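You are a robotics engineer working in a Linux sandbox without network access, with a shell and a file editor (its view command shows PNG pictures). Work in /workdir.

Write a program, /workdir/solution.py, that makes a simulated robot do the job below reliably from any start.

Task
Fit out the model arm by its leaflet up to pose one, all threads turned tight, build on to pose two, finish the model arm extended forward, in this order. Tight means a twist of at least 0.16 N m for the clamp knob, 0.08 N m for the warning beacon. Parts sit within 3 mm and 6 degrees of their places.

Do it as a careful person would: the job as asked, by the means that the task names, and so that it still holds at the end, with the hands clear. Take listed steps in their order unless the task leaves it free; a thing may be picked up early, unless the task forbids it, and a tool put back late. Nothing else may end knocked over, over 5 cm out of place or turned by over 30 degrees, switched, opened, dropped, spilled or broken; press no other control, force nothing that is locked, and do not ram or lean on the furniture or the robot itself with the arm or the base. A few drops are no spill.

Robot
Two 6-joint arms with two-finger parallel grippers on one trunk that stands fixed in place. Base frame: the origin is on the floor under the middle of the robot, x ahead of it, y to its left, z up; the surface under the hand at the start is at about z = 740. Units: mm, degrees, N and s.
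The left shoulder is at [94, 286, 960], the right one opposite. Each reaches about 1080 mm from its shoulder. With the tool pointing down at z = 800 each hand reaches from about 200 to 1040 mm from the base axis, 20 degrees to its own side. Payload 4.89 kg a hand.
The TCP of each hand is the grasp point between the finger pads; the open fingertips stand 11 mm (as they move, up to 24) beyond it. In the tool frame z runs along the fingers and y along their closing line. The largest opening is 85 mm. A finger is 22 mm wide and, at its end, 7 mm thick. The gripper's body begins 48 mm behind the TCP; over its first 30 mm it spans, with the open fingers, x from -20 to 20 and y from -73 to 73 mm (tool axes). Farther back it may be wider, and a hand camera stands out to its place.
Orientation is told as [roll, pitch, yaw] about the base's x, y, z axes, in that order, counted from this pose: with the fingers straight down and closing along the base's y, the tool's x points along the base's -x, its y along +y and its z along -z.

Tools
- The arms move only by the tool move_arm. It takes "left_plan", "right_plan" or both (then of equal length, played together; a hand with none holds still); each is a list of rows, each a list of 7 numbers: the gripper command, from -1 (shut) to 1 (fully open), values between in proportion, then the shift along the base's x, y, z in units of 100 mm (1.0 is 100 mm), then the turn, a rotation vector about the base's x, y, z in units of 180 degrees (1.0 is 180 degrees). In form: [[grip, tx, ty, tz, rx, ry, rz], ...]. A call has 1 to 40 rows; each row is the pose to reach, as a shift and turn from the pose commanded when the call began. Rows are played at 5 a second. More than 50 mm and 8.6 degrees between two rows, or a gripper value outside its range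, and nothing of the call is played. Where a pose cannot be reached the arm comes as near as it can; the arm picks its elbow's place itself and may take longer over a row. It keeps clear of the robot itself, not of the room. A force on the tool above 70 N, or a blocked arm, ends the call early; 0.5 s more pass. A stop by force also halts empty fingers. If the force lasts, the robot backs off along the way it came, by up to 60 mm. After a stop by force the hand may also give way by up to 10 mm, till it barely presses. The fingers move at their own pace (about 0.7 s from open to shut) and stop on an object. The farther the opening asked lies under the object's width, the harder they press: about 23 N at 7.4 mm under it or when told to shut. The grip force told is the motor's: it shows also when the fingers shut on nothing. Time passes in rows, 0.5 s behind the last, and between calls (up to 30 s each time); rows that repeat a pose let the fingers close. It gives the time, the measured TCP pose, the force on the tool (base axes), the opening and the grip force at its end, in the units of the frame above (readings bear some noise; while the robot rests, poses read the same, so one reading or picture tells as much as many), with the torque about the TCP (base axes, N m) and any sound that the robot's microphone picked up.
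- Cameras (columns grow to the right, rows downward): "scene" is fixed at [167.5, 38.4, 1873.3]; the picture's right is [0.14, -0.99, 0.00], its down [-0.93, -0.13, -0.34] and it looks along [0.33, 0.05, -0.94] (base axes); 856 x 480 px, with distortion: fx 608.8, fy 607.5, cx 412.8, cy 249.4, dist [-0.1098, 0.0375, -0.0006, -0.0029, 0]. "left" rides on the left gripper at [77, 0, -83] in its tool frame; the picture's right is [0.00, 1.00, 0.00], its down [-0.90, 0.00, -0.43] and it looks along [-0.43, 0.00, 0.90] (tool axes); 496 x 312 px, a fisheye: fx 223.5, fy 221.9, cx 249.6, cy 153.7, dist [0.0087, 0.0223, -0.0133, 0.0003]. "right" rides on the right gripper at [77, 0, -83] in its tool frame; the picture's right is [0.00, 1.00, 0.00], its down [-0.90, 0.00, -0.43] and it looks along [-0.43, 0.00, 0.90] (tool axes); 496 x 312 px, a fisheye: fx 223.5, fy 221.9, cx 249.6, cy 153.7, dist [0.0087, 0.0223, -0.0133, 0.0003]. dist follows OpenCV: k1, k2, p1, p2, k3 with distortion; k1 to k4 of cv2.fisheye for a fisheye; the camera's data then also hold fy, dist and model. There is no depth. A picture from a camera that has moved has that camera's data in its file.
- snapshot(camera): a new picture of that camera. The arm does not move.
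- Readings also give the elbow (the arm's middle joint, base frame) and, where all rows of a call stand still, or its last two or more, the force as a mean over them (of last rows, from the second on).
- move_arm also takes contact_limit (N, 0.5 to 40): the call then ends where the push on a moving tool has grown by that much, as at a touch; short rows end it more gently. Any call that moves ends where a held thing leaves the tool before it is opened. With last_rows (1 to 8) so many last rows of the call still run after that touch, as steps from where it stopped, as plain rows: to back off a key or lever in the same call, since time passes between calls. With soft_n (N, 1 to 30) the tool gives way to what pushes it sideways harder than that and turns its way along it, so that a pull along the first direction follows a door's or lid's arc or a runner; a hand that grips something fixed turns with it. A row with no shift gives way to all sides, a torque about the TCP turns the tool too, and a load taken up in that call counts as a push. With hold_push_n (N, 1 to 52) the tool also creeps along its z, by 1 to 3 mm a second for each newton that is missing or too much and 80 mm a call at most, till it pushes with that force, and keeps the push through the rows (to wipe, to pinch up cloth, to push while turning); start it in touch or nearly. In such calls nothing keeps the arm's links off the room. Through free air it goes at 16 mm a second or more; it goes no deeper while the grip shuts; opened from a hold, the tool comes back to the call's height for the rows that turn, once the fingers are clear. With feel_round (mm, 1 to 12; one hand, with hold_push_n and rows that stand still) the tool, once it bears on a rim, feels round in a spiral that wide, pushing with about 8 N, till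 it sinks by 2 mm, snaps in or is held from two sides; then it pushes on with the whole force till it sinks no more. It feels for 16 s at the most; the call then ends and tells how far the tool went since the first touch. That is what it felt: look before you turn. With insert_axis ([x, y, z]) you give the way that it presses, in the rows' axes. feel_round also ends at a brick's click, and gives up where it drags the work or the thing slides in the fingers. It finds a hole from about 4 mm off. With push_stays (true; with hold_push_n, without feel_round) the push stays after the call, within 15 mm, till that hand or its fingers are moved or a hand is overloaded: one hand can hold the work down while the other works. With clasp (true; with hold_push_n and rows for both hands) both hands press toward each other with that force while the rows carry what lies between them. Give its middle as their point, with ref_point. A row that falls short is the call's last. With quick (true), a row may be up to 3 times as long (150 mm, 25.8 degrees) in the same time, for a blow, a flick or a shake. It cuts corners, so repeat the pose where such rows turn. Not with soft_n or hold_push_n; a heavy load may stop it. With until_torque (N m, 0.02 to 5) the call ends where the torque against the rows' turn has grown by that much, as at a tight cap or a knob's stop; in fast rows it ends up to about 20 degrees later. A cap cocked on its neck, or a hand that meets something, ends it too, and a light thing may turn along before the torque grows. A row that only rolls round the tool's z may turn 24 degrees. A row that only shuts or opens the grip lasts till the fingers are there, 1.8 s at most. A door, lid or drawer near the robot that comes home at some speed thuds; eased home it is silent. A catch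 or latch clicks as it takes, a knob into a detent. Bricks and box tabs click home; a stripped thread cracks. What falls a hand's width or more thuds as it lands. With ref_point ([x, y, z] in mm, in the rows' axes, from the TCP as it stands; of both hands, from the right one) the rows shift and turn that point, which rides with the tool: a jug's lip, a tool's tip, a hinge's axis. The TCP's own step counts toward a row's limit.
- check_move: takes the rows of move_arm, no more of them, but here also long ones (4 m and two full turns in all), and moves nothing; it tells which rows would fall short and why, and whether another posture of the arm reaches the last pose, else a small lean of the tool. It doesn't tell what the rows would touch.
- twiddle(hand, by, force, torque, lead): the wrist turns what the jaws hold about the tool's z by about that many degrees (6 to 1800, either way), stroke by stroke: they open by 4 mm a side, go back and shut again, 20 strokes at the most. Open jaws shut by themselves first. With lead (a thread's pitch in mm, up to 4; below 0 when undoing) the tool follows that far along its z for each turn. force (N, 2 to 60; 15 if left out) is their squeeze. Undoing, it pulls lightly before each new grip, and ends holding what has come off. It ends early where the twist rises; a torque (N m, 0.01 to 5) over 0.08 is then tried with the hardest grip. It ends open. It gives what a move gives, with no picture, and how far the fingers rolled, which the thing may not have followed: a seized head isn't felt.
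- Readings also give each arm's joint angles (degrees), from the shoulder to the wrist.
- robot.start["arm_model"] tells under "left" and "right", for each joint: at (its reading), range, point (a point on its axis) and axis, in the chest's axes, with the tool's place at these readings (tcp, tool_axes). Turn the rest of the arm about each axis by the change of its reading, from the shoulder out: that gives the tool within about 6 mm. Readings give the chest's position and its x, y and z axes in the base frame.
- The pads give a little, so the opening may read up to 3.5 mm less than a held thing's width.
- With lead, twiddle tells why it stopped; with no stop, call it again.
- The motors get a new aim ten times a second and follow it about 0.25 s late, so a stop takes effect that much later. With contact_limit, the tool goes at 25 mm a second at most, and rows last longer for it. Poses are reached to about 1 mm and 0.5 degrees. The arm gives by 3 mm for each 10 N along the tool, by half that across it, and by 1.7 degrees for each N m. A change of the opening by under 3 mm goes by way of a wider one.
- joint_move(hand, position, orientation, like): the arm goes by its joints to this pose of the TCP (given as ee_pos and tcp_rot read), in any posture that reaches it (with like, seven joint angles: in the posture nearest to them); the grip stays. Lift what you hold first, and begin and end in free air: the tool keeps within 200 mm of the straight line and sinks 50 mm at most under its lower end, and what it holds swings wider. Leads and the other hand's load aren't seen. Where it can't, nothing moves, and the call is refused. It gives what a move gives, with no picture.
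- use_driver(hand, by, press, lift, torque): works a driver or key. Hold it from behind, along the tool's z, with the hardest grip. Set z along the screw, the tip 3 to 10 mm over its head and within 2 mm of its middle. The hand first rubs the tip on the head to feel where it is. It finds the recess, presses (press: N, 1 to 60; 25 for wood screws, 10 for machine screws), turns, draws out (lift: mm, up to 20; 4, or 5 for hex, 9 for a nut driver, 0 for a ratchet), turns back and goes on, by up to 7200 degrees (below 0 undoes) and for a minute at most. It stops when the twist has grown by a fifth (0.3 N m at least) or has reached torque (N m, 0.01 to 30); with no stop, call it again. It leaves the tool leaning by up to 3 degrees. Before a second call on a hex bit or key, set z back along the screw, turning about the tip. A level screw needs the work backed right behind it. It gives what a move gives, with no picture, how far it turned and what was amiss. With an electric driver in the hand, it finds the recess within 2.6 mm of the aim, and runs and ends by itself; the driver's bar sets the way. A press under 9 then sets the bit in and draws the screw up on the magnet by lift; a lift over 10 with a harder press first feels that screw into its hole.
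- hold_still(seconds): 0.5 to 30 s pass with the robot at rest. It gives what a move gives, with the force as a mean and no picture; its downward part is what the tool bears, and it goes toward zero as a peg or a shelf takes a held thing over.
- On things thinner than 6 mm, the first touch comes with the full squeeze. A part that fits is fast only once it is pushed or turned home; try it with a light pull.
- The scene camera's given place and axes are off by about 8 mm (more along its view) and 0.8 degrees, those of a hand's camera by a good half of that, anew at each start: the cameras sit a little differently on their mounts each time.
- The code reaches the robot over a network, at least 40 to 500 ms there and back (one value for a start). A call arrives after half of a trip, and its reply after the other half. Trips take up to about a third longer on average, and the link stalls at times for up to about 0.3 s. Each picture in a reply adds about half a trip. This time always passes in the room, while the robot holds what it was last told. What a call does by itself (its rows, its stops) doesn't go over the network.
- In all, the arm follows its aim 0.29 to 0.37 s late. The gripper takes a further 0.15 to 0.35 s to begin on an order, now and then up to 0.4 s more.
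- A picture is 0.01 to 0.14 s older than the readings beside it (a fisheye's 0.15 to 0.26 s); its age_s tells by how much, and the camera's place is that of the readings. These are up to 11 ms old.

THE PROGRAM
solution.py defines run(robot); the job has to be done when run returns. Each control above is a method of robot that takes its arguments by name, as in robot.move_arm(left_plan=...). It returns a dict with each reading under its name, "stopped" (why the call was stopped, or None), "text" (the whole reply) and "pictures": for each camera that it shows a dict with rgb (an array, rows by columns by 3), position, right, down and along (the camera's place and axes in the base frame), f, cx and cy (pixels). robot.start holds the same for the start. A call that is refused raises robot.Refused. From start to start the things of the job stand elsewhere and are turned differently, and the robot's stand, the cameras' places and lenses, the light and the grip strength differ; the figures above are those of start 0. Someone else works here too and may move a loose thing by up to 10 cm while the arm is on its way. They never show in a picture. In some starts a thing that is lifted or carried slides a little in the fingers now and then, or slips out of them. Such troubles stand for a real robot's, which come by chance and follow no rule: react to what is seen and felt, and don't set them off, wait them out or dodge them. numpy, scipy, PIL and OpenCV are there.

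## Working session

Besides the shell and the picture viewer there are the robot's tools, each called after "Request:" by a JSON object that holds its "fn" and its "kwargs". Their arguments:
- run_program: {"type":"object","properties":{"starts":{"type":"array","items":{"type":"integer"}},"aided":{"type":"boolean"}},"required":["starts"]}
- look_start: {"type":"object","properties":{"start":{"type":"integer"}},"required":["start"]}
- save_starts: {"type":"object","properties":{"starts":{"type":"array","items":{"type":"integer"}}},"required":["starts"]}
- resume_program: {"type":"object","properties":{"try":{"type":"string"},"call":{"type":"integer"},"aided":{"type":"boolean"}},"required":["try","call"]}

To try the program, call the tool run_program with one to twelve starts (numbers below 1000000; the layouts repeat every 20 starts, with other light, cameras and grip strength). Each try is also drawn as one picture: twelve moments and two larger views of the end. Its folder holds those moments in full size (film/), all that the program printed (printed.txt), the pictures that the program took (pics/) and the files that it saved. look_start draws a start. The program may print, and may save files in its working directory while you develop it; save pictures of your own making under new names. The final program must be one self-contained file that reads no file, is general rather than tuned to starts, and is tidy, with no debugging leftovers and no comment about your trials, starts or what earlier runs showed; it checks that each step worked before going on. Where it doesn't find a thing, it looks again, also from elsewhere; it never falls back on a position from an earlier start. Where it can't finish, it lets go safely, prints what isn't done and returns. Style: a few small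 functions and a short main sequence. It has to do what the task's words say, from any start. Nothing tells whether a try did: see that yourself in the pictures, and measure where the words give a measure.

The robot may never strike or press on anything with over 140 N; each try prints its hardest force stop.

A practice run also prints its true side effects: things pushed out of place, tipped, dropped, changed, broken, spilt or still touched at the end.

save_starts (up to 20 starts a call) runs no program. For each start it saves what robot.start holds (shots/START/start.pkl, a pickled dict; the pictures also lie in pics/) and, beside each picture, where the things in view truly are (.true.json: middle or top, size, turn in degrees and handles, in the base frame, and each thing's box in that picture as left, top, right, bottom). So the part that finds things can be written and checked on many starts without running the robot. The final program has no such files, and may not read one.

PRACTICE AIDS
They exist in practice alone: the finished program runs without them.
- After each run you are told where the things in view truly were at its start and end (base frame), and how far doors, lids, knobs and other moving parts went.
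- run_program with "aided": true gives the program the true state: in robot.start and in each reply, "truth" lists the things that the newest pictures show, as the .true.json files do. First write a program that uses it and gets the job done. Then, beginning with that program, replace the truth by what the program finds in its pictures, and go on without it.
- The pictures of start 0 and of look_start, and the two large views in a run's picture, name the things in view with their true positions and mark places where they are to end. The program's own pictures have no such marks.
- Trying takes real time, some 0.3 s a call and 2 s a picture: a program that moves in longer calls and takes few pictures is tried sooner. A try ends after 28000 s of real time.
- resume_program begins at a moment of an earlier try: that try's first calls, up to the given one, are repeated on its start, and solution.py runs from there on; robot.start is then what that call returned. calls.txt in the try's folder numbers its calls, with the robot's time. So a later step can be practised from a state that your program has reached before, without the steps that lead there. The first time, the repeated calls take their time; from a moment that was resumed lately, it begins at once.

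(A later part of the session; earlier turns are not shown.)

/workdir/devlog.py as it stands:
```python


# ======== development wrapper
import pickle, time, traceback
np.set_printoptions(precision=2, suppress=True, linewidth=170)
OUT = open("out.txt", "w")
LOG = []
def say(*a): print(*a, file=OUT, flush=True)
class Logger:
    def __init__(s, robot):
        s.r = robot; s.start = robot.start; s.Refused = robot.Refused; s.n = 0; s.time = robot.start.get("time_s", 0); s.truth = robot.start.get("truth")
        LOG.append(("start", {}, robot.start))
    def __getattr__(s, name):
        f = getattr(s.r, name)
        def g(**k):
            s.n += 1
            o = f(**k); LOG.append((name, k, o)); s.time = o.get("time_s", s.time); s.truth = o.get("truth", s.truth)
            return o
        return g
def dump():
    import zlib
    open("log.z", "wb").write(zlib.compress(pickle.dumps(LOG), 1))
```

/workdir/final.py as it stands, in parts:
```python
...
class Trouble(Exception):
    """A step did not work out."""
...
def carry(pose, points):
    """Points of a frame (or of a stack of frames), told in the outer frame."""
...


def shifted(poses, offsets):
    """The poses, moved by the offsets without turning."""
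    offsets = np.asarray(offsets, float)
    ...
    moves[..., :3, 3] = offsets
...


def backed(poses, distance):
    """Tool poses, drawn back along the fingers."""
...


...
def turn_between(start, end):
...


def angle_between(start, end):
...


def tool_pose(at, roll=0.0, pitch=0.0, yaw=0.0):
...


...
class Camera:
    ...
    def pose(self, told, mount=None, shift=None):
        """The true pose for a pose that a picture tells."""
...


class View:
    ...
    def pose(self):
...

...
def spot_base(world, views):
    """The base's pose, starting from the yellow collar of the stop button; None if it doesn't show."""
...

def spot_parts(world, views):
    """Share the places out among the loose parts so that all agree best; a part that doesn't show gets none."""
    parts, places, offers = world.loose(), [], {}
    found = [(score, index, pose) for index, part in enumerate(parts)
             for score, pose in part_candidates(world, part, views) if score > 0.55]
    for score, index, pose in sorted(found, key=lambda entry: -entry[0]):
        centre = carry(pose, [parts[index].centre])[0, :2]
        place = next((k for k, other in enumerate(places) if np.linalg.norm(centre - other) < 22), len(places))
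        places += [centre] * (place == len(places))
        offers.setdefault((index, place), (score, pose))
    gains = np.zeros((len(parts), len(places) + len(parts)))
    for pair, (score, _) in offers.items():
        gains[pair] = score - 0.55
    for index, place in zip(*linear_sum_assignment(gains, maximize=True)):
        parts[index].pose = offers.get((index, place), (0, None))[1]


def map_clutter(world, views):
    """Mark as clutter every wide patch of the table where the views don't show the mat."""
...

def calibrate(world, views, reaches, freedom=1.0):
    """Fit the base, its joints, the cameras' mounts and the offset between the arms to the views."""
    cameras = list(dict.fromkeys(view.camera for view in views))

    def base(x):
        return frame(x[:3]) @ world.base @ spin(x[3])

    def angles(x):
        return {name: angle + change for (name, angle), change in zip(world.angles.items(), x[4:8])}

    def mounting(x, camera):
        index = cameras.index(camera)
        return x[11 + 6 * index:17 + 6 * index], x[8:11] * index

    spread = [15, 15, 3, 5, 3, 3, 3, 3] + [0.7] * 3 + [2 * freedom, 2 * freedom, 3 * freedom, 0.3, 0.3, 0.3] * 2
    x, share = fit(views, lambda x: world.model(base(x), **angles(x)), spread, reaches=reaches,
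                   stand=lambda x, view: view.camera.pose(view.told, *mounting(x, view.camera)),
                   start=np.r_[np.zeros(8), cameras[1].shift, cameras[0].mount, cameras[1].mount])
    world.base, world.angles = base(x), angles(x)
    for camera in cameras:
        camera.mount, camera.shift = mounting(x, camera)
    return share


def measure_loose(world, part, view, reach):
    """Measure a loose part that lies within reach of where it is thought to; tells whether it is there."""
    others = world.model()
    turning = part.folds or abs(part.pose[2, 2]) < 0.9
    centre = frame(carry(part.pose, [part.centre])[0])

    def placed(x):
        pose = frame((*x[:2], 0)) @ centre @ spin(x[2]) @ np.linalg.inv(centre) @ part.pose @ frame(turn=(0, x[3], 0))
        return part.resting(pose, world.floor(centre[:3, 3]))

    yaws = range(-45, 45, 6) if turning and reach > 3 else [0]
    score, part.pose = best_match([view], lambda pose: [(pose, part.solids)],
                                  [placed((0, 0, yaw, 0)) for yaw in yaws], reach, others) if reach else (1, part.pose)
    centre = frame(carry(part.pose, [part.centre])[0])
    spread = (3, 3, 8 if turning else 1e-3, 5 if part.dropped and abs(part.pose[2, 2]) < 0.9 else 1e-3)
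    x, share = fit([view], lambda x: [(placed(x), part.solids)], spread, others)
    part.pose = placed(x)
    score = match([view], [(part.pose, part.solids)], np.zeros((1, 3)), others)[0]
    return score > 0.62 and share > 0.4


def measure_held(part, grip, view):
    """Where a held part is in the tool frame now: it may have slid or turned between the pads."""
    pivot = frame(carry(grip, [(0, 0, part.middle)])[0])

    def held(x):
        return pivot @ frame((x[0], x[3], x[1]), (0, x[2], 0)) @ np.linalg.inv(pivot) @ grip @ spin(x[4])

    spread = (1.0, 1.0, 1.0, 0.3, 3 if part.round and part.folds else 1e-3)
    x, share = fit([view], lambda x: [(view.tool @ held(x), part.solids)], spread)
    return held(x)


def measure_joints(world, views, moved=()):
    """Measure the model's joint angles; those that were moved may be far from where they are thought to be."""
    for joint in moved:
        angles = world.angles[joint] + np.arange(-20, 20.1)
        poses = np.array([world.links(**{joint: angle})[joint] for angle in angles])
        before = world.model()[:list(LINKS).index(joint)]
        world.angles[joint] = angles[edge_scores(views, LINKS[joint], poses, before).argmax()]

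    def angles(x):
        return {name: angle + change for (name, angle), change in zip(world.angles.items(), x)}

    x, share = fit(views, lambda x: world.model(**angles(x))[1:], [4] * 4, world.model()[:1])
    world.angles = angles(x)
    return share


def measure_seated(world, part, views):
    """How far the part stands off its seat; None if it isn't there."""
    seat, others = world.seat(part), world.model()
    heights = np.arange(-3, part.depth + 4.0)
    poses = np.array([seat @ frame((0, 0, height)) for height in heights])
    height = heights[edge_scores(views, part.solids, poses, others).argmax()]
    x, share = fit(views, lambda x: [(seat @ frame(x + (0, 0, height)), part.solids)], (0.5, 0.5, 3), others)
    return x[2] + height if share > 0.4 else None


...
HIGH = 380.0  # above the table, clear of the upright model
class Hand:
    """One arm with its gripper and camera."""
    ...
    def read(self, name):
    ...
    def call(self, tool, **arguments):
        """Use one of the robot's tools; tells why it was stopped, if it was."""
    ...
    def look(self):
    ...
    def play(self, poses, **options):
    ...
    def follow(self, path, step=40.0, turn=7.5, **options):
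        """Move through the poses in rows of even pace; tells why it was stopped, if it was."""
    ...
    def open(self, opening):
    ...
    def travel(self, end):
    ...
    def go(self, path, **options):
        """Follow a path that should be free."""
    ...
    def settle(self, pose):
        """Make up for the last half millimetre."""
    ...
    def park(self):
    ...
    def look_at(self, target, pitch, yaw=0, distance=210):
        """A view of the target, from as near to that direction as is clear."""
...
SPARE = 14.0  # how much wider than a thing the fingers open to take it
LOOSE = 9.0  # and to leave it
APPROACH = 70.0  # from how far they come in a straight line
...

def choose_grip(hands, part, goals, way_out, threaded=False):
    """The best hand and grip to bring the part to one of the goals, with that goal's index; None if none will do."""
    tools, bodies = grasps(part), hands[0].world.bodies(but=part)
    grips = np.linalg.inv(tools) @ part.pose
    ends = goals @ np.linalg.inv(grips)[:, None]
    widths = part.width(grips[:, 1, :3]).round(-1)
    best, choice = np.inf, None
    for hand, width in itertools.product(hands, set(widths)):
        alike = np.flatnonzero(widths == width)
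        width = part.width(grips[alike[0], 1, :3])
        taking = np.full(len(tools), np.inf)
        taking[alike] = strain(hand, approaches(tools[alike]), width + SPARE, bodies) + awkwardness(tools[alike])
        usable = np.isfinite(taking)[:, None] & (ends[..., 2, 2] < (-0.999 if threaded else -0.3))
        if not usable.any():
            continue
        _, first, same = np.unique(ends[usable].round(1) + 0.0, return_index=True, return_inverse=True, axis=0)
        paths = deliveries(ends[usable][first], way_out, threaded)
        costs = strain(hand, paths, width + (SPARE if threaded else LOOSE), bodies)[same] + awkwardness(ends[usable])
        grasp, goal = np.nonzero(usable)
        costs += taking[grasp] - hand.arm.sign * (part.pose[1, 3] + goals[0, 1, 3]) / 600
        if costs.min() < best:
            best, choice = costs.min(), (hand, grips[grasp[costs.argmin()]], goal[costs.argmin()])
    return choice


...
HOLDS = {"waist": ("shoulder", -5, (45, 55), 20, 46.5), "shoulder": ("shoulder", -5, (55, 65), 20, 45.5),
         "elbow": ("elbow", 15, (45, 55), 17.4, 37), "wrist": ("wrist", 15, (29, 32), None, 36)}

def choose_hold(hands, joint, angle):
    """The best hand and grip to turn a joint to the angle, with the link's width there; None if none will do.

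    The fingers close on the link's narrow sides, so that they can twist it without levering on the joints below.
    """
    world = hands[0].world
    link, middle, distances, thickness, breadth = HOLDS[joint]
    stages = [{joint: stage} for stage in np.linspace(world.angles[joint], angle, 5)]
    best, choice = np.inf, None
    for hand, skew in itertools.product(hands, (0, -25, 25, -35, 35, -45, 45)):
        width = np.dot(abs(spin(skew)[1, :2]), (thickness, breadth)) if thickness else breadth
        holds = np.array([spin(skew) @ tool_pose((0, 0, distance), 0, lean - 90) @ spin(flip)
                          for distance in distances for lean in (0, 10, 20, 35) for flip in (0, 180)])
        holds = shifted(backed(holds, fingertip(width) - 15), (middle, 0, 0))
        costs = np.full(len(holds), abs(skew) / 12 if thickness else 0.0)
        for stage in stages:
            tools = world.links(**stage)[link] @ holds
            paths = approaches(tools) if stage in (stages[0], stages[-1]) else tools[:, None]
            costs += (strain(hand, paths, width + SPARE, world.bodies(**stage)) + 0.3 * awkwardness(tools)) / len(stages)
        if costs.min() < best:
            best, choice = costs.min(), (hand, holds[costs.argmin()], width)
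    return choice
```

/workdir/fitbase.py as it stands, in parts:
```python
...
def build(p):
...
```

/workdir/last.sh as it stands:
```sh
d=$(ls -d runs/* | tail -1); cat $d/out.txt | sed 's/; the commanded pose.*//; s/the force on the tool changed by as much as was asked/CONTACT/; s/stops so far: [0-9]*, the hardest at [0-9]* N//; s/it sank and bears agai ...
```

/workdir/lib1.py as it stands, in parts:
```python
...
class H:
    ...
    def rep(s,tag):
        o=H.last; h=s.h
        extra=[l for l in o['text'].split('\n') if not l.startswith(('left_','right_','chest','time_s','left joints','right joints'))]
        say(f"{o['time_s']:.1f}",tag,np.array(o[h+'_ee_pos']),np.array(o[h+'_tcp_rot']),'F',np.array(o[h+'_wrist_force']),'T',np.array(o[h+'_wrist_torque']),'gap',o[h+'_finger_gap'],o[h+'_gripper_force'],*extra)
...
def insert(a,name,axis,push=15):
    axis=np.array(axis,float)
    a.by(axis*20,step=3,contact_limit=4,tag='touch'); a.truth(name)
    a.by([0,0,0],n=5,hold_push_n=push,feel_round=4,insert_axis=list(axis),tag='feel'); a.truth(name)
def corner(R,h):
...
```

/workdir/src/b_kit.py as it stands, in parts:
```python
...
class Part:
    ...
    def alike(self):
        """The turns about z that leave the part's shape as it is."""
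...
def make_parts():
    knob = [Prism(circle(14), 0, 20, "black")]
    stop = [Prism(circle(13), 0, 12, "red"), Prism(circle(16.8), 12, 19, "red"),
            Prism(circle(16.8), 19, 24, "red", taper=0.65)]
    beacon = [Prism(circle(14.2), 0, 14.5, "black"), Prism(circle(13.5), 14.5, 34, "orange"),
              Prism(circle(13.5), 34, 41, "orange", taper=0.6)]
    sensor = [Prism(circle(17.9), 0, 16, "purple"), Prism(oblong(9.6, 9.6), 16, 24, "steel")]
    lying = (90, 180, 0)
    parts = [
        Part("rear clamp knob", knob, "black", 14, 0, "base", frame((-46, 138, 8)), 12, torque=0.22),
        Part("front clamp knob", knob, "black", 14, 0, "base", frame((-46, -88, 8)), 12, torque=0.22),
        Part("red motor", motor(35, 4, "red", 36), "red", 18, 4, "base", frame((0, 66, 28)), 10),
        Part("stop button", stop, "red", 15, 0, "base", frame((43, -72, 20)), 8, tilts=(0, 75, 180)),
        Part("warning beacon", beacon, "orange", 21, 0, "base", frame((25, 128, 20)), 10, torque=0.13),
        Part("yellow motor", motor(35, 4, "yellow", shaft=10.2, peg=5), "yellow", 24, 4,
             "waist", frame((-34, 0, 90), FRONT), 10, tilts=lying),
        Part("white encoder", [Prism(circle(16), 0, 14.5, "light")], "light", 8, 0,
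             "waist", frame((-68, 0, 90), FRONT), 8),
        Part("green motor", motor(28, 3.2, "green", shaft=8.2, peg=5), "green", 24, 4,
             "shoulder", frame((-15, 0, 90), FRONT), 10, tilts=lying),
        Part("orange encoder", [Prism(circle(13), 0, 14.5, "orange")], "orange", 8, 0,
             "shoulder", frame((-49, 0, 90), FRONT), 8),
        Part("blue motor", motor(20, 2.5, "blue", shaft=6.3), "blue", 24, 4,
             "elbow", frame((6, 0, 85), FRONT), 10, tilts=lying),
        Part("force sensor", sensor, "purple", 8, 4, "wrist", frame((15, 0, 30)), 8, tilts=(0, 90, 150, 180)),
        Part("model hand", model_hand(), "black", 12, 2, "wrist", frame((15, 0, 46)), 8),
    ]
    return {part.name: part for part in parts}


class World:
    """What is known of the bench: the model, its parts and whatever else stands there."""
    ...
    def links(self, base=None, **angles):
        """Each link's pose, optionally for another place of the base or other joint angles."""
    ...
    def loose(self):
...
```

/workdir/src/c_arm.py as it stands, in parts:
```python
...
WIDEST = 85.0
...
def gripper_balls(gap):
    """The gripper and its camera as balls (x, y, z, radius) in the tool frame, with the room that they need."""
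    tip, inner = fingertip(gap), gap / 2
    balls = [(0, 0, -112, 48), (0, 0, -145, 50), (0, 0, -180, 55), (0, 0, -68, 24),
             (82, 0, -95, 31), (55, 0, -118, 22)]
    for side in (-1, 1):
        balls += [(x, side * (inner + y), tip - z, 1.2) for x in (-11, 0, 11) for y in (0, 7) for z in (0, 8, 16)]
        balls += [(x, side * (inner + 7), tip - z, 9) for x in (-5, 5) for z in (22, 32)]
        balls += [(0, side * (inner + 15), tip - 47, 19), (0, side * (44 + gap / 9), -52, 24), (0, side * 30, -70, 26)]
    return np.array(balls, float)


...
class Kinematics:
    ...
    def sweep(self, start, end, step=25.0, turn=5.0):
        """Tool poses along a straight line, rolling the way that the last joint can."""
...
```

```bash
cd /workdir; python3 - <<'E'
c=open('src/c_arm.py').read()
old=c[c.index("        balls += [(x, side * (inner + 7), tip - z, 9)"):c.index("    return np.array(balls, float)")]
new='''        balls += [(x, side * y, z, radius) for x in (-1, 1) for x, y, z, radius in (
            (5 * x, inner + 8, tip - 25, 8), (4 * x, inner + 14, tip - 38, 11), (10 * x, inner + 9, tip - 45, 10),
            (5 * x, inner + 24, tip - 51, 10), (10 * x, inner / 2 + 10, -48, 11))]
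        balls += [(0, side * (inner / 2 + 43), tip / 2 - 63, 15), (0, side * 59, -64 - gap / 4, 15),
                  (0, side * 30, -72, 25)]
'''
open('src/c_arm.py','w').write(c.replace(old,new))
E
sed -i 's/"blue", 24, 4/"blue", 27, 4/' src/b_kit.py; sed -i 's/^LOOSE = 9.0/LOOSE = 8.0/' src/f_plan.py; ./build.sh; python3 t.py
cat > src/g_job.py <<'E'
# ---------------------------------------------------------------- the bench

class Bench:
    """The two hands and what they know. One hand works while the other waits aside."""

    def __init__(self, robot):
        self.world = World(table=740.0)
        self.hands = [Hand(robot, side, self.world) for side in ("left", "right")]
        self.hand = self.hands[0]

    def use(self, hand):
        if hand is not self.hand:
            self.hand.park()
            self.hand = hand
        return hand

    def overview(self, lines=(700, 500)):
        """Views of the whole table from high up."""
        views = []
        for hand in sorted(self.hands, key=lambda hand: hand is not self.hand):
            self.use(hand).open(WIDEST)
            for x, y in ((lines[1], 350), (lines[0], 350), (lines[0], 110), (lines[1], 110)):
                hand.travel(tool_pose((x, y * hand.arm.sign + 25, self.world.table + HIGH)))
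                views.append(hand.look())
        return views

    def survey(self):
        """Find the model and what stands round it, and learn how the cameras sit on the hands."""
        world = self.world
        for hand in self.hands:
            hand.go([shifted(hand.pose, (0, 0, world.table + HIGH - hand.pose[2, 3]))])
        self.hands[1].park()
        views = self.overview()
        base = spot_base(world, views)
        if base is None:
            views += self.overview(lines=(800, 400))
            base = spot_base(world, views)
        if base is None:
            raise Trouble("the model arm is nowhere to be seen")
        world.base = base
        calibrate(world, views, (6, 4, 3, 2))
        map_clutter(world, views)
        spot_parts(world, views)
        for hand in reversed(self.hands):
            side = hand.arm.sign
            for height, aside, pitch, yaw in ((190, 0, -60, 0), (50, 0, -40, 0), (10, 90, -30, -60), (10, 90, 10, -30)):
                target = carry(world.base, [(0, 25 + aside * side, height)])[0]
                views.append(self.use(hand).look_at(target, pitch, yaw * side, distance=190))
        if calibrate(world, views, (4, 3, 2, 1.5, 1.5)) < 0.5:
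            raise Trouble("the model arm does not look as it should")

    def find_again(self, part):
        """Look over the table anew for all loose parts, from other places too if this one doesn't show."""
        views = []
        for lines in ((700, 500), (790, 400)):
            views += self.overview(lines)
            spot_parts(self.world, views)
            if part.pose is not None:
                return
            part.dropped = True
        raise Trouble(f"the {part.name} is nowhere to be seen")

    def inspect(self, target, moved=()):
        """Views of a place on the model from the front and from above; they also give its joint angles."""
        self.hand.open(WIDEST)
        views = [self.hand.look_at(target, -10), self.hand.look_at(target, -50)]
        measure_joints(self.world, views, moved)
        return views


# ---------------------------------------------------------------- taking a part and putting it on

def aim(bench, part, plan):
    """Bring a hand over the part and measure it there; gives the plan's choice for the place that was measured."""
    for _ in range(3):
        choice = plan()
        hand, grip = bench.use(choice[0]), choice[1]
        hand.open(part.width(grip[1, :3]) + SPARE)
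        hand.travel(backed(part.pose @ np.linalg.inv(grip), APPROACH))
        before = part.pose
        if not measure_loose(bench.world, part, hand.look(), reach=9):
            break
        if np.linalg.norm((part.pose - before)[:3, 3]) < 6 and angle_between(before, part.pose) < 8:
            return choice
    part.pose = None
    raise Trouble(f"the {part.name} is not where it was")


def take(hand, part, grip):
    """Come down on the part, see that it is still there, grip it and lift it."""
    tool = part.pose @ np.linalg.inv(grip)
    hand.go([backed(tool, APPROACH - 15)])
    there = not hand.follow([tool], contact_limit=6) and measure_loose(hand.world, part, hand.look(), reach=3)
    if there:
        tool = part.pose @ np.linalg.inv(grip)
        hand.settle(tool)
        hand.open(0)
        there = abs(hand.gap - part.width(grip[1, :3])) < 3.5
    if not there:
        hand.open(part.width(grip[1, :3]) + SPARE)
        hand.follow([backed(hand.pose, APPROACH)])
        part.pose = None
        raise Trouble(f"the {part.name} was not between the fingers")
    hand.held, hand.grip = part, shifted(grip, (np.linalg.inv(hand.pose) @ tool)[:3, 3] * (1, 0, 1))
    hand.go([backed(tool, APPROACH)])


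def check_held(hand):
    """Make sure that the part is still in the fingers, and follow it if it slid."""
    part = hand.held
    if hand.gap < part.width(hand.grip[1, :3]) - 6:
        raise Trouble(f"the {part.name} slipped out of the fingers")
    hand.grip = measure_held(part, hand.grip, hand.look())


def leave(hand, way_out):
    """Open the fingers and draw them off the part."""
    part, hand.held = hand.held, None
    hand.open(part.width(hand.grip[1, :3]) + LOOSE)
    hand.follow([shifted(hand.pose, way_out * APPROACH)])


def insert(hand, part, turn):
    """Push the held part onto its seat: home till it clicks, or as far as its thread."""
    seat = hand.world.seat(part) @ turn
    out = seat[:3, 2]

    def tool(height):
        return shifted(seat @ np.linalg.inv(hand.grip), out * height)

    def height():
        return (hand.pose @ hand.grip - seat)[:3, 3] @ out

    hand.travel(tool(APPROACH))
    hand.go([tool(part.depth + 6)])
    check_held(hand)
    hand.settle(tool(part.depth + 3))
    hand.sounds.clear()
    hand.follow([tool(0 if part.torque else -1)], step=1, contact_limit=4 if part.torque else 10)
    if height() > part.depth - 2.5:
        hand.play(np.array([hand.pose] * 3), hold_push_n=10, feel_round=3, insert_axis=list(-out))
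    if height() > part.depth - 2.5:
        raise Trouble(f"the {part.name} does not go on")
    for force in () if part.torque else (14, 22):
        if not any("snap" in sound for sound in hand.sounds):
            hand.follow([shifted(hand.pose, -out * (height() + 5))], step=1, contact_limit=force)


def tighten(hand, part):
    """Screw the part down, stroke by stroke, till it is tight."""
    start = hand.pose
    for _ in range(5):
        stopped = hand.call("twiddle", hand=hand.side, by=1800, force=25, torque=part.torque, lead=1.25)
        hand.opening = hand.gap
        if stopped and "twist" in stopped:
            return
        hand.go(hand.arm.sweep(hand.pose, shifted(start, (0, 0, (hand.pose - start)[2, 3]))), turn=20)
    raise Trouble(f"the {part.name} does not come tight")


def fit_part(bench, part):
    world = bench.world
    seat, turns = world.seat(part), part.alike()

    def plan():
        choice = choose_grip(bench.hands, part, seat @ turns, seat[:3, 2], threaded=bool(part.torque))
        if choice is None:
            raise Trouble(f"no grip brings the {part.name} to its place")
        return choice

    hand, grip, turn = aim(bench, part, plan)
    take(hand, part, grip)
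    insert(hand, part, turns[turn])
    if part.torque:
        tighten(hand, part)
    leave(hand, seat[:3, 2])
    part.fitted = True
    views = bench.inspect(seat[:3, 3])
    part.fitted = False
    proud = measure_seated(world, part, views)
    if proud is None or proud > 1.5:
        raise Trouble(f"the {part.name} is not home")
    part.fitted = True


def turn_joint(bench, joint, angle):
    """Take the link beyond the joint and swing it to the angle."""
    world, link = bench.world, HOLDS[joint][0]
    choice = choose_hold(bench.hands, joint, angle)
    if choice is None:
        raise Trouble(f"no grip turns the {joint}")
    hand, hold, width = bench.use(choice[0]), *choice[1:]
    tool = world.links()[link] @ hold
    hand.open(width + SPARE)
    hand.travel(backed(tool, APPROACH))
    hand.go([tool], contact_limit=8)
    hand.open(0)
    lag = np.copysign(2, angle - world.angles[joint])
    stages = np.linspace(world.angles[joint], angle + lag, 30)
    hand.follow([world.links(**{joint: stage})[link] @ hold for stage in stages], step=8, turn=3)
    hand.open(width + SPARE)
    hand.follow([backed(hand.pose, APPROACH)])
    world.angles[joint] = angle
    bench.inspect(world.links()[link][:3, 3], moved=[joint])


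STEPS = ["rear clamp knob", "front clamp knob", "red motor", "stop button", "warning beacon", {"waist": 0},
         "yellow motor", "white encoder", {"shoulder": 60}, "green motor", "orange encoder",  # pose one
         {"elbow": 60}, "blue motor",  # pose two
         {"wrist": -30}, "force sensor", "model hand"]  # extended forward


def run(robot):
    bench = Bench(robot)
    bench.survey()
    for step in STEPS:
        if isinstance(step, dict):
            for joint, angle in step.items():
                turn_joint(bench, joint, angle)
            continue
        part = bench.world.parts[step]
        for attempt in range(3):
            try:
                if part.pose is None:
                    bench.find_again(part)
                fit_part(bench, part)
                break
            except Trouble as trouble:
                print(trouble)
                if part.pose is not None:
                    raise
    bench.hand.park()
E
cat > devtrace.py <<'E'

# ---- tracing
import functools as _ft, os
RB = [None]
BENCH = [None]
def _short(o, h):
    extra = " ".join(l for l in o["text"].split("\n") if not l.startswith(("left_", "right_", "chest", "time_s", "left joints", "right joints")))
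    return f"F {np.array(o[h+'_wrist_force'])} T {np.array(o[h+'_wrist_torque'])} gap {o[h+'_finger_gap']} " + extra.split("; the commanded")[0]
def tag(): return f"{RB[0].n:4d} {RB[0].time:6.1f}"
def true_of(name, near=None):
    c = [t for t in (RB[0].truth or []) if t["name"] in name]
    if near is not None: c.sort(key=lambda t: np.linalg.norm(t["centre"] - near))
    return c[0] if c else None
def versus(part, pose):
    c = carry(pose, [part.centre])[0]; t = true_of(part.name, c)
    return "" if t is None else f"err {c - t['centre']} true yaw {t['yaw']} tilt {t['tilt']}"
def trace(name, after, owner=None):
    f = getattr(owner, name) if owner else globals()[name]
    def g(*a, **k):
        t = time.process_time(); r = f(*a, **k)
        try: s = after(r, *a, **k)
        except Exception as e: s = "trace failed " + repr(e)
        if s is not None: say(tag(), name, s)
        return r
    setattr(owner, name, g) if owner else globals().__setitem__(name, g)
def rpy_of(T): return Rotation.from_matrix(T[:3,:3]*[-1,1,-1]).as_euler('xyz',degrees=True).round()
def true_angles(): return {t["name"].split()[-1]: t["now"] for t in (RB[0].truth or []) if "now" in t and "model" in t["name"]}
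def _call(r, h, tool, **k):
    o = h.reading
    if r or "heard" in o["text"] or "reach" in o["text"] or tool == "twiddle" or "feel_round" in k or "contact_limit" in k and len(k.get(h.side+"_plan", [])) > 6:
        ht = ""
        if h.held is not None: ht = "rel " + str((np.linalg.inv(h.world.seat(h.held)) @ h.pose @ h.grip)[:3, 3])
        return f"{h.side} {tool} {[(a, b) for a, b in k.items() if a in ('contact_limit', 'feel_round', 'by')]} {ht} {_short(o, h.side)}"
trace("call", _call, Hand)
trace("calibrate", lambda r, w, v, *a: f"{r:.2f} {w.base[:3,3]} {np.array(list(w.angles.values()))} {[c.mount for c in dict.fromkeys(x.camera for x in v)]} {v[7].camera.shift}")
trace("spot_parts", lambda r, w, v: str([(p.name[:8], None if p.pose is None else (*p.pose[:2,3].round().astype(int).tolist(), int(np.degrees(np.arccos(np.clip(p.pose[2,2],-1,1)))))) for p in w.loose()]))
trace("choose_grip", lambda r, H, p, goals, *a, **k: f"{p.name} " + ("None" if r is None else f"{r[0].side} {rpy_of(p.pose@np.linalg.inv(r[1]))} -> {rpy_of(goals[r[2]]@np.linalg.inv(r[1]))}"))
trace("choose_hold", lambda r, H, j, a: f"{j} {a} " + ("None" if r is None else f"{r[0].side} {r[1][:3,2]} {r[1][:3,3]}"))
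trace("measure_loose", lambda r, w, p, v, reach: f"{r} {p.pose[:3,3]} yaw {np.degrees(np.arctan2(p.pose[1,1],p.pose[0,1])):.1f} {versus(p, p.pose)}")
trace("measure_held", lambda r, p, g, v, *a: f"d {(r-g)[:3,3]} {turn_between(g, r)} {versus(p, v.tool@r)} | unmoved {versus(p, v.tool@g)}")
trace("measure_joints", lambda r, w, v, *a: f"{r:.2f} {np.array(list(w.angles.values()))} {true_angles()}")
trace("measure_seated", lambda r, w, p, v: f"{p.name} {r if r is None else round(r,2)} {versus(p, w.seat(p))}")
_init = Bench.__init__
def _bench_init(s, robot):
    _init(s, robot); BENCH[0] = s
Bench.__init__ = _bench_init
_run = run
def run(robot):
    RB[0] = Logger(robot)
    try: _run(RB[0])
    except Exception: say(tag(), traceback.format_exc()[-900:]); print("CRASH", traceback.format_exc()[-200:])
    finally: say(tag(), "end cpu", time.process_time()); dump()
def print(*a):
    import builtins; builtins.print(*a); say(tag(), "PRINT", *a)
E
cat > mk.sh <<'E'
./build.sh; cat final.py devlog.py devtrace.py > solution.py; python3 -c "import ast;ast.parse(open('solution.py').read())"
E
sh mk.sh
```

```text
rear clamp knob left [0. 0. 4.] [ 0.  0. 15.] [ 0.    0.   28.99] room 5.0 0.3
front clamp knob left [ 0.  0. -2.] [  0.   0. 105.] [ 0.    0.   28.98] room 1.1 0.4
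red motor left [  0. -15. -41.] [  0. -15. -90.] [ 6.57 -0.   33.82] room 9.3 0.1
stop button right [-0. 15.  5.] [-0. 15. -0.] [-5.79  0.   31.07] room 7.3 0.9
warning beacon left [ 0.  0. -5.] [ 0.  0. 15.] [ 0.    0.   35.96] room 3.5 0.3
('waist', 0) right [ 0.85  0.4  -0.34] [-0.31 -0.14 -0.94] [-10.08  -2.37  57.04] 51 [ 0.94 -0.08 -0.34] [ 0.85  0.4  -0.34] room 4.6 0.4
yellow motor left [  0. -10.   8.] [  0. -10.  -0.] [-22.44   0.    20.07] room 9.6 0.1
white encoder left [-0. 45.  2.] [  0. -45.  -0.] [-11.77   0.    26.4 ] room 2.0 0.4
('shoulder', 60) left [ 0.85 -0.4  -0.34] [-0.31  0.14 -0.94] [-10.22   2.44  67.1 ] 50 [ 0.85 -0.4  -0.34] [ 0.85  0.1  -0.51] room 4.6 0.4
green motor left [  0. -15.  22.] [-31. -13.   8.] [-21.28   0.    23.32] room 8.7 0.1
orange encoder right [ -0.  40. -38.] [-23. -48.  17.] [-11.43  -0.    27.04] room 1.8 0.4
('elbow', 60) left [ 0.82 -0.57 -0.  ] [-0.  0. -1.] [ 8.73  4.39 55.  ] 40 [ 0.82 -0.29 -0.5 ] [ 0.82  0.29 -0.5 ] room 4.3 0.3
blue motor left [  0. -20.  12.] [ 32. -17. -10.] [-22.23   0.    28.6 ] room 2.1 0.1
('wrist', -30) right [ 0.7  -0.7  -0.17] [ 0.12 -0.12  0.98] [ 9.29  5.71 33.42] 36 [ 0.7   0.5  -0.52] [ 0.7   0.17 -0.7 ] room 3.7 0.3
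force sensor right [ 0. 45. -9.] [  0. -45.  90.] [-11.77   0.    25.99] room 3.5 0.4
model hand right [  0.  55. -75.] [  0. -35.  90.] [-12.8    0.    25.14] room 6.7 0.2
```

Request:
{"fn": "run_program", "kwargs": {"starts": [0], "aided": true}}

```text
start 0: the program crashed; ended at 38 s after 30 calls; force stops 0; side effects: none; picture: runs/014_start0/film.png
truly, at the start (base frame, mm): clamp knob middle [367.0, 312.0, 750.0], turned 34.0 degrees; clamp knob middle [427.0, 117.0, 750.0], turned -92.0 degrees; warning beacon middle [581.0, 459.0, 760.0], turned -155.0 degrees; stop button middle [525.0, -212.0, 752.0], turned -175.0 degrees; red motor middle [626.0, 390.0, 758.0], turned 49.0 degrees; yellow motor middle [543.0, 257.0, 757.0], turned -82.0 degrees; white encoder middle [499.0, 365.0, 747.0], turned -73.0 degrees; green motor middle [549.0, 147.0, 754.0], turned -68.0 degrees; orange encoder middle [653.0, -192.0, 747.0], turned -68.0 degrees; blue motor middle [534.0, 48.0, 750.0], turned -78.0 degrees; force sensor middle [498.0, -277.0, 752.0], turned 81.0 degrees; model hand middle [676.0, -28.0, 763.0], turned -165.0 degrees; model arm wrist middle [688.0, 119.0, 1022.0], turned to -0.0 degrees (shut -100.0, open 100.0); model arm elbow middle [683.0, 122.0, 957.0], turned to 0.0 degrees (shut -30.0, open 135.0); model arm shoulder middle [666.0, 132.0, 871.0], turned to 0.0 degrees (shut -30.0, open 90.0); arm leaflet middle [870.0, 409.0, 873.0], turned -89.0 degrees
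truly, at the end (base frame, mm): clamp knob middle [367.0, 312.0, 750.0], turned 34.0 degrees; clamp knob middle [427.0, 117.0, 750.0], turned -92.0 degrees; warning beacon middle [581.0, 459.0, 760.0], turned -155.0 degrees; stop button middle [525.0, -212.0, 752.0], turned -175.0 degrees; red motor middle [626.0, 390.0, 758.0], turned 49.0 degrees; yellow motor middle [543.0, 257.0, 757.0], turned -82.0 degrees; white encoder middle [499.0, 365.0, 747.0], turned -73.0 degrees; green motor middle [549.0, 147.0, 754.0], turned -68.0 degrees; orange encoder middle [653.0, -192.0, 747.0], turned -68.0 degrees; blue motor middle [534.0, 48.0, 750.0], turned -78.0 degrees; force sensor middle [498.0, -277.0, 752.0], turned 81.0 degrees; model hand middle [676.0, -28.0, 763.0], turned -165.0 degrees; model arm wrist middle [688.0, 119.0, 1022.0], turned to -0.0 degrees (shut -100.0, open 100.0); model arm elbow middle [683.0, 122.0, 957.0], turned to 0.0 degrees (shut -30.0, open 135.0); model arm shoulder middle [666.0, 132.0, 871.0], turned to 0.0 degrees (shut -30.0, open 90.0); model arm turret middle [659.0, 136.0, 808.0], turned to -0.0 degrees (shut -30.0, open 30.0)
truly, parts that move: model arm wrist turns from -100 (shut) to 100 (open) degrees: -0 at the start, -0 to -0 on the way, -0 at the end; model arm elbow turns from -30 (shut) to 135 (open) degrees: 0 at the start, 0 to 0 on the way, 0 at the end; model arm shoulder turns from -30 (shut) to 90 (open) degrees: 0 at the start, 0 to 0 on the way, 0 at the end; model arm turret turns from -30 (shut) to 30 (open) degrees: -0 at the start, -0 to -0 on the way, -0 at the end
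Traceback (most recent call last):
  File "solution.py", line 1406, in run
    try: _run(RB[0])
         ~~~~^^^^^^^
  File "solution.py", line 1317, in run
    bench.survey()
    ~~~~~~~~~~~~^^
  File "solution.py", line 1143, in survey
    calibrate(world, views, (6, 4, 3, 2))
    ~~~~~~~~~^^^^^^^^^^^^^^^^^^^^^^^^^^^^
  File "solution.py", line 1379, in g
    if s is not None: say(tag(), name, s)
                      ~~~^^^^^^^^^^^^^^^^
  File "solution.py", line 1342, in say
    def say(*a): print(*a, file=OUT, flush=True)
                 ~~~~~^^^^^^^^^^^^^^^^^^^^^^^^^^
TypeError: print() got an unexpected keyword argument 'file'

During handling of the above exception, another exception occurred:

Traceback (most recent call last):
  File "solution.py", line 1407, in run
    except Exception: say(tag(), traceback.format_exc()[-900:]); print("CRASH", traceback.format_exc()[-200:])
                      ~~~^^^^^^^^^^^^^^^^^^^^^^^^^^^^^^^^^^^^^^
  File "solution.py", line 1342, in say
    def say(*a): print(*a, file=OUT, flush=True)
                 ~~~~~^^^^^^^^^^^^^^^^^^^^^^^^^^
TypeError: print() got an unexpected keyword argument 'file'

During handling of the above exception, another exception occurred:

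Traceback (most recent call last):
  File "solution.py", line 1408, in run
    finally: say(tag(), "end cpu", time.process_time()); dump()
             ~~~^^^^^^^^^^^^^^^^^^^^^^^^^^^^^^^^^^^^^^^
  File "solution.py", line 1342, in say
    def say(*a): print(*a, file=OUT, flush=True)
                 ~~~~~^^^^^^^^^^^^^^^^^^^^^^^^^^
TypeError: print() got an unexpected keyword argument 'file'
```

```bash
cd /workdir; sh last.sh | cut -c1-260
```

```text
(no output)
```

```bash
cd /workdir && ls && wc -l src/*.py && cat devlog.py devtrace.py mk.sh build.sh last.sh
```

```text
ba.py
basepar.pkl
basepar2.pkl
build.sh
dev.py
devlog.py
devtrace.py
exp.py
final.py
fit0.py
fitbase.py
fitparts.py
geo0.py
last.sh
lib0.py
lib1.py
main.py
mk.sh
mont.py
off0.pkl
pics
runs
shots
solution.py
src
start0
t.py
t2.py
t3.py
v
  142 src/a_geometry.py
  197 src/b_kit.py
  101 src/c_arm.py
  110 src/d_seeing.py
  136 src/d_spot.py
  171 src/d_tfit.py
  128 src/e_hand.py
  105 src/f_plan.py
  232 src/g_job.py
 1322 total


# ======== development wrapper
import pickle, time, traceback
np.set_printoptions(precision=2, suppress=True, linewidth=170)
OUT = open("out.txt", "w")
LOG = []
def say(*a): print(*a, file=OUT, flush=True)
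class Logger:
    def __init__(s, robot):
        s.r = robot; s.start = robot.start; s.Refused = robot.Refused; s.n = 0; s.time = robot.start.get("time_s", 0); s.truth = robot.start.get("truth")
        LOG.append(("start", {}, robot.start))
    def __getattr__(s, name):
        f = getattr(s.r, name)
        def g(**k):
            s.n += 1
            o = f(**k); LOG.append((name, k, o)); s.time = o.get("time_s", s.time); s.truth = o.get("truth", s.truth)
            return o
        return g
def dump():
    import zlib
    open("log.z", "wb").write(zlib.compress(pickle.dumps(LOG), 1))

# ---- tracing
import functools as _ft, os
RB = [None]
BENCH = [None]
def _short(o, h):
    extra = " ".join(l for l in o["text"].split("\n") if not l.startswith(("left_", "right_", "chest", "time_s", "left joints", "right joints")))
    return f"F {np.array(o[h+'_wrist_force'])} T {np.array(o[h+'_wrist_torque'])} gap {o[h+'_finger_gap']} " + extra.split("; the commanded")[0]
def tag(): return f"{RB[0].n:4d} {RB[0].time:6.1f}"
def true_of(name, near=None):
    c = [t for t in (RB[0].truth or []) if t["name"] in name]
    if near is not None: c.sort(key=lambda t: np.linalg.norm(t["centre"] - near))
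    return c[0] if c else None
def versus(part, pose):
    c = carry(pose, [part.centre])[0]; t = true_of(part.name, c)
    return "" if t is None else f"err {c - t['centre']} true yaw {t['yaw']} tilt {t['tilt']}"
def trace(name, after, owner=None):
    f = getattr(owner, name) if owner else globals()[name]
    def g(*a, **k):
        t = time.process_time(); r = f(*a, **k)
        try: s = after(r, *a, **k)
        except Exception as e: s = "trace failed " + repr(e)
        if s is not None: say(tag(), name, s)
        return r
    setattr(owner, name, g) if owner else globals().__setitem__(name, g)
def rpy_of(T): return Rotation.from_matrix(T[:3,:3]*[-1,1,-1]).as_euler('xyz',degrees=True).round()
def true_angles(): return {t["name"].split()[-1]: t["now"] for t in (RB[0].truth or []) if "now" in t and "model" in t["name"]}
def _call(r, h, tool, **k):
    o = h.reading
    if r or "heard" in o["text"] or "reach" in o["text"] or tool == "twiddle" or "feel_round" in k or "contact_limit" in k and len(k.get(h.side+"_plan", [])) > 6:
        ht = ""
        if h.held is not None: ht = "rel " + str((np.linalg.inv(h.world.seat(h.held)) @ h.pose @ h.grip)[:3, 3])
        return f"{h.side} {tool} {[(a, b) for a, b in k.items() if a in ('contact_limit', 'feel_round', 'by')]} {ht} {_short(o, h.side)}"
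trace("call", _call, Hand)
trace("calibrate", lambda r, w, v, *a: f"{r:.2f} {w.base[:3,3]} {np.array(list(w.angles.values()))} {[c.mount for c in dict.fromkeys(x.camera for x in v)]} {v[7].camera.shift}")
trace("spot_parts", lambda r, w, v: str([(p.name[:8], None if p.pose is None else (*p.pose[:2,3].round().astype(int).tolist(), int(np.degrees(np.arccos(np.clip(p.pose[2,2],-1,1)))))) for p in w.loose()]))
trace("choose_grip", lambda r, H, p, goals, *a, **k: f"{p.name} " + ("None" if r is None else f"{r[0].side} {rpy_of(p.pose@np.linalg.inv(r[1]))} -> {rpy_of(goals[r[2]]@np.linalg.inv(r[1]))}"))
trace("choose_hold", lambda r, H, j, a: f"{j} {a} " + ("None" if r is None else f"{r[0].side} {r[1][:3,2]} {r[1][:3,3]}"))
trace("measure_loose", lambda r, w, p, v, reach: f"{r} {p.pose[:3,3]} yaw {np.degrees(np.arctan2(p.pose[1,1],p.pose[0,1])):.1f} {versus(p, p.pose)}")
trace("measure_held", lambda r, p, g, v, *a: f"d {(r-g)[:3,3]} {turn_between(g, r)} {versus(p, v.tool@r)} | unmoved {versus(p, v.tool@g)}")
trace("measure_joints", lambda r, w, v, *a: f"{r:.2f} {np.array(list(w.angles.values()))} {true_angles()}")
trace("measure_seated", lambda r, w, p, v: f"{p.name} {r if r is None else round(r,2)} {versus(p, w.seat(p))}")
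_init = Bench.__init__
def _bench_init(s, robot):
    _init(s, robot); BENCH[0] = s
Bench.__init__ = _bench_init
_run = run
def run(robot):
    RB[0] = Logger(robot)
    try: _run(RB[0])
    except Exception: say(tag(), traceback.format_exc()[-900:]); print("CRASH", traceback.format_exc()[-200:])
    finally: say(tag(), "end cpu", time.process_time()); dump()
def print(*a):
    import builtins; builtins.print(*a); say(tag(), "PRINT", *a)
./build.sh; cat final.py devlog.py devtrace.py > solution.py; python3 -c "import ast;ast.parse(open('solution.py').read())"
#!/bin/sh
# final file
python3 - <<'P'
import glob
open('final.py','w').write('\n\n'.join(open(f).read().strip('\n')+'\n' for f in sorted(glob.glob('src/*.py'))))
P
d=$(ls -d runs/* | tail -1); cat $d/out.txt | sed 's/; the commanded pose.*//; s/the force on the tool changed by as much as was asked/CONTACT/; s/stops so far: [0-9]*, the hardest at [0-9]* N//; s/it sank and bears again, or is held from two sides/SANK/; s/the [a-z]* tool went since the first touch/went/; s/stopped in row \([0-9]*\) ([a-z]* hand)/row\1/; s/  */ /g'
```

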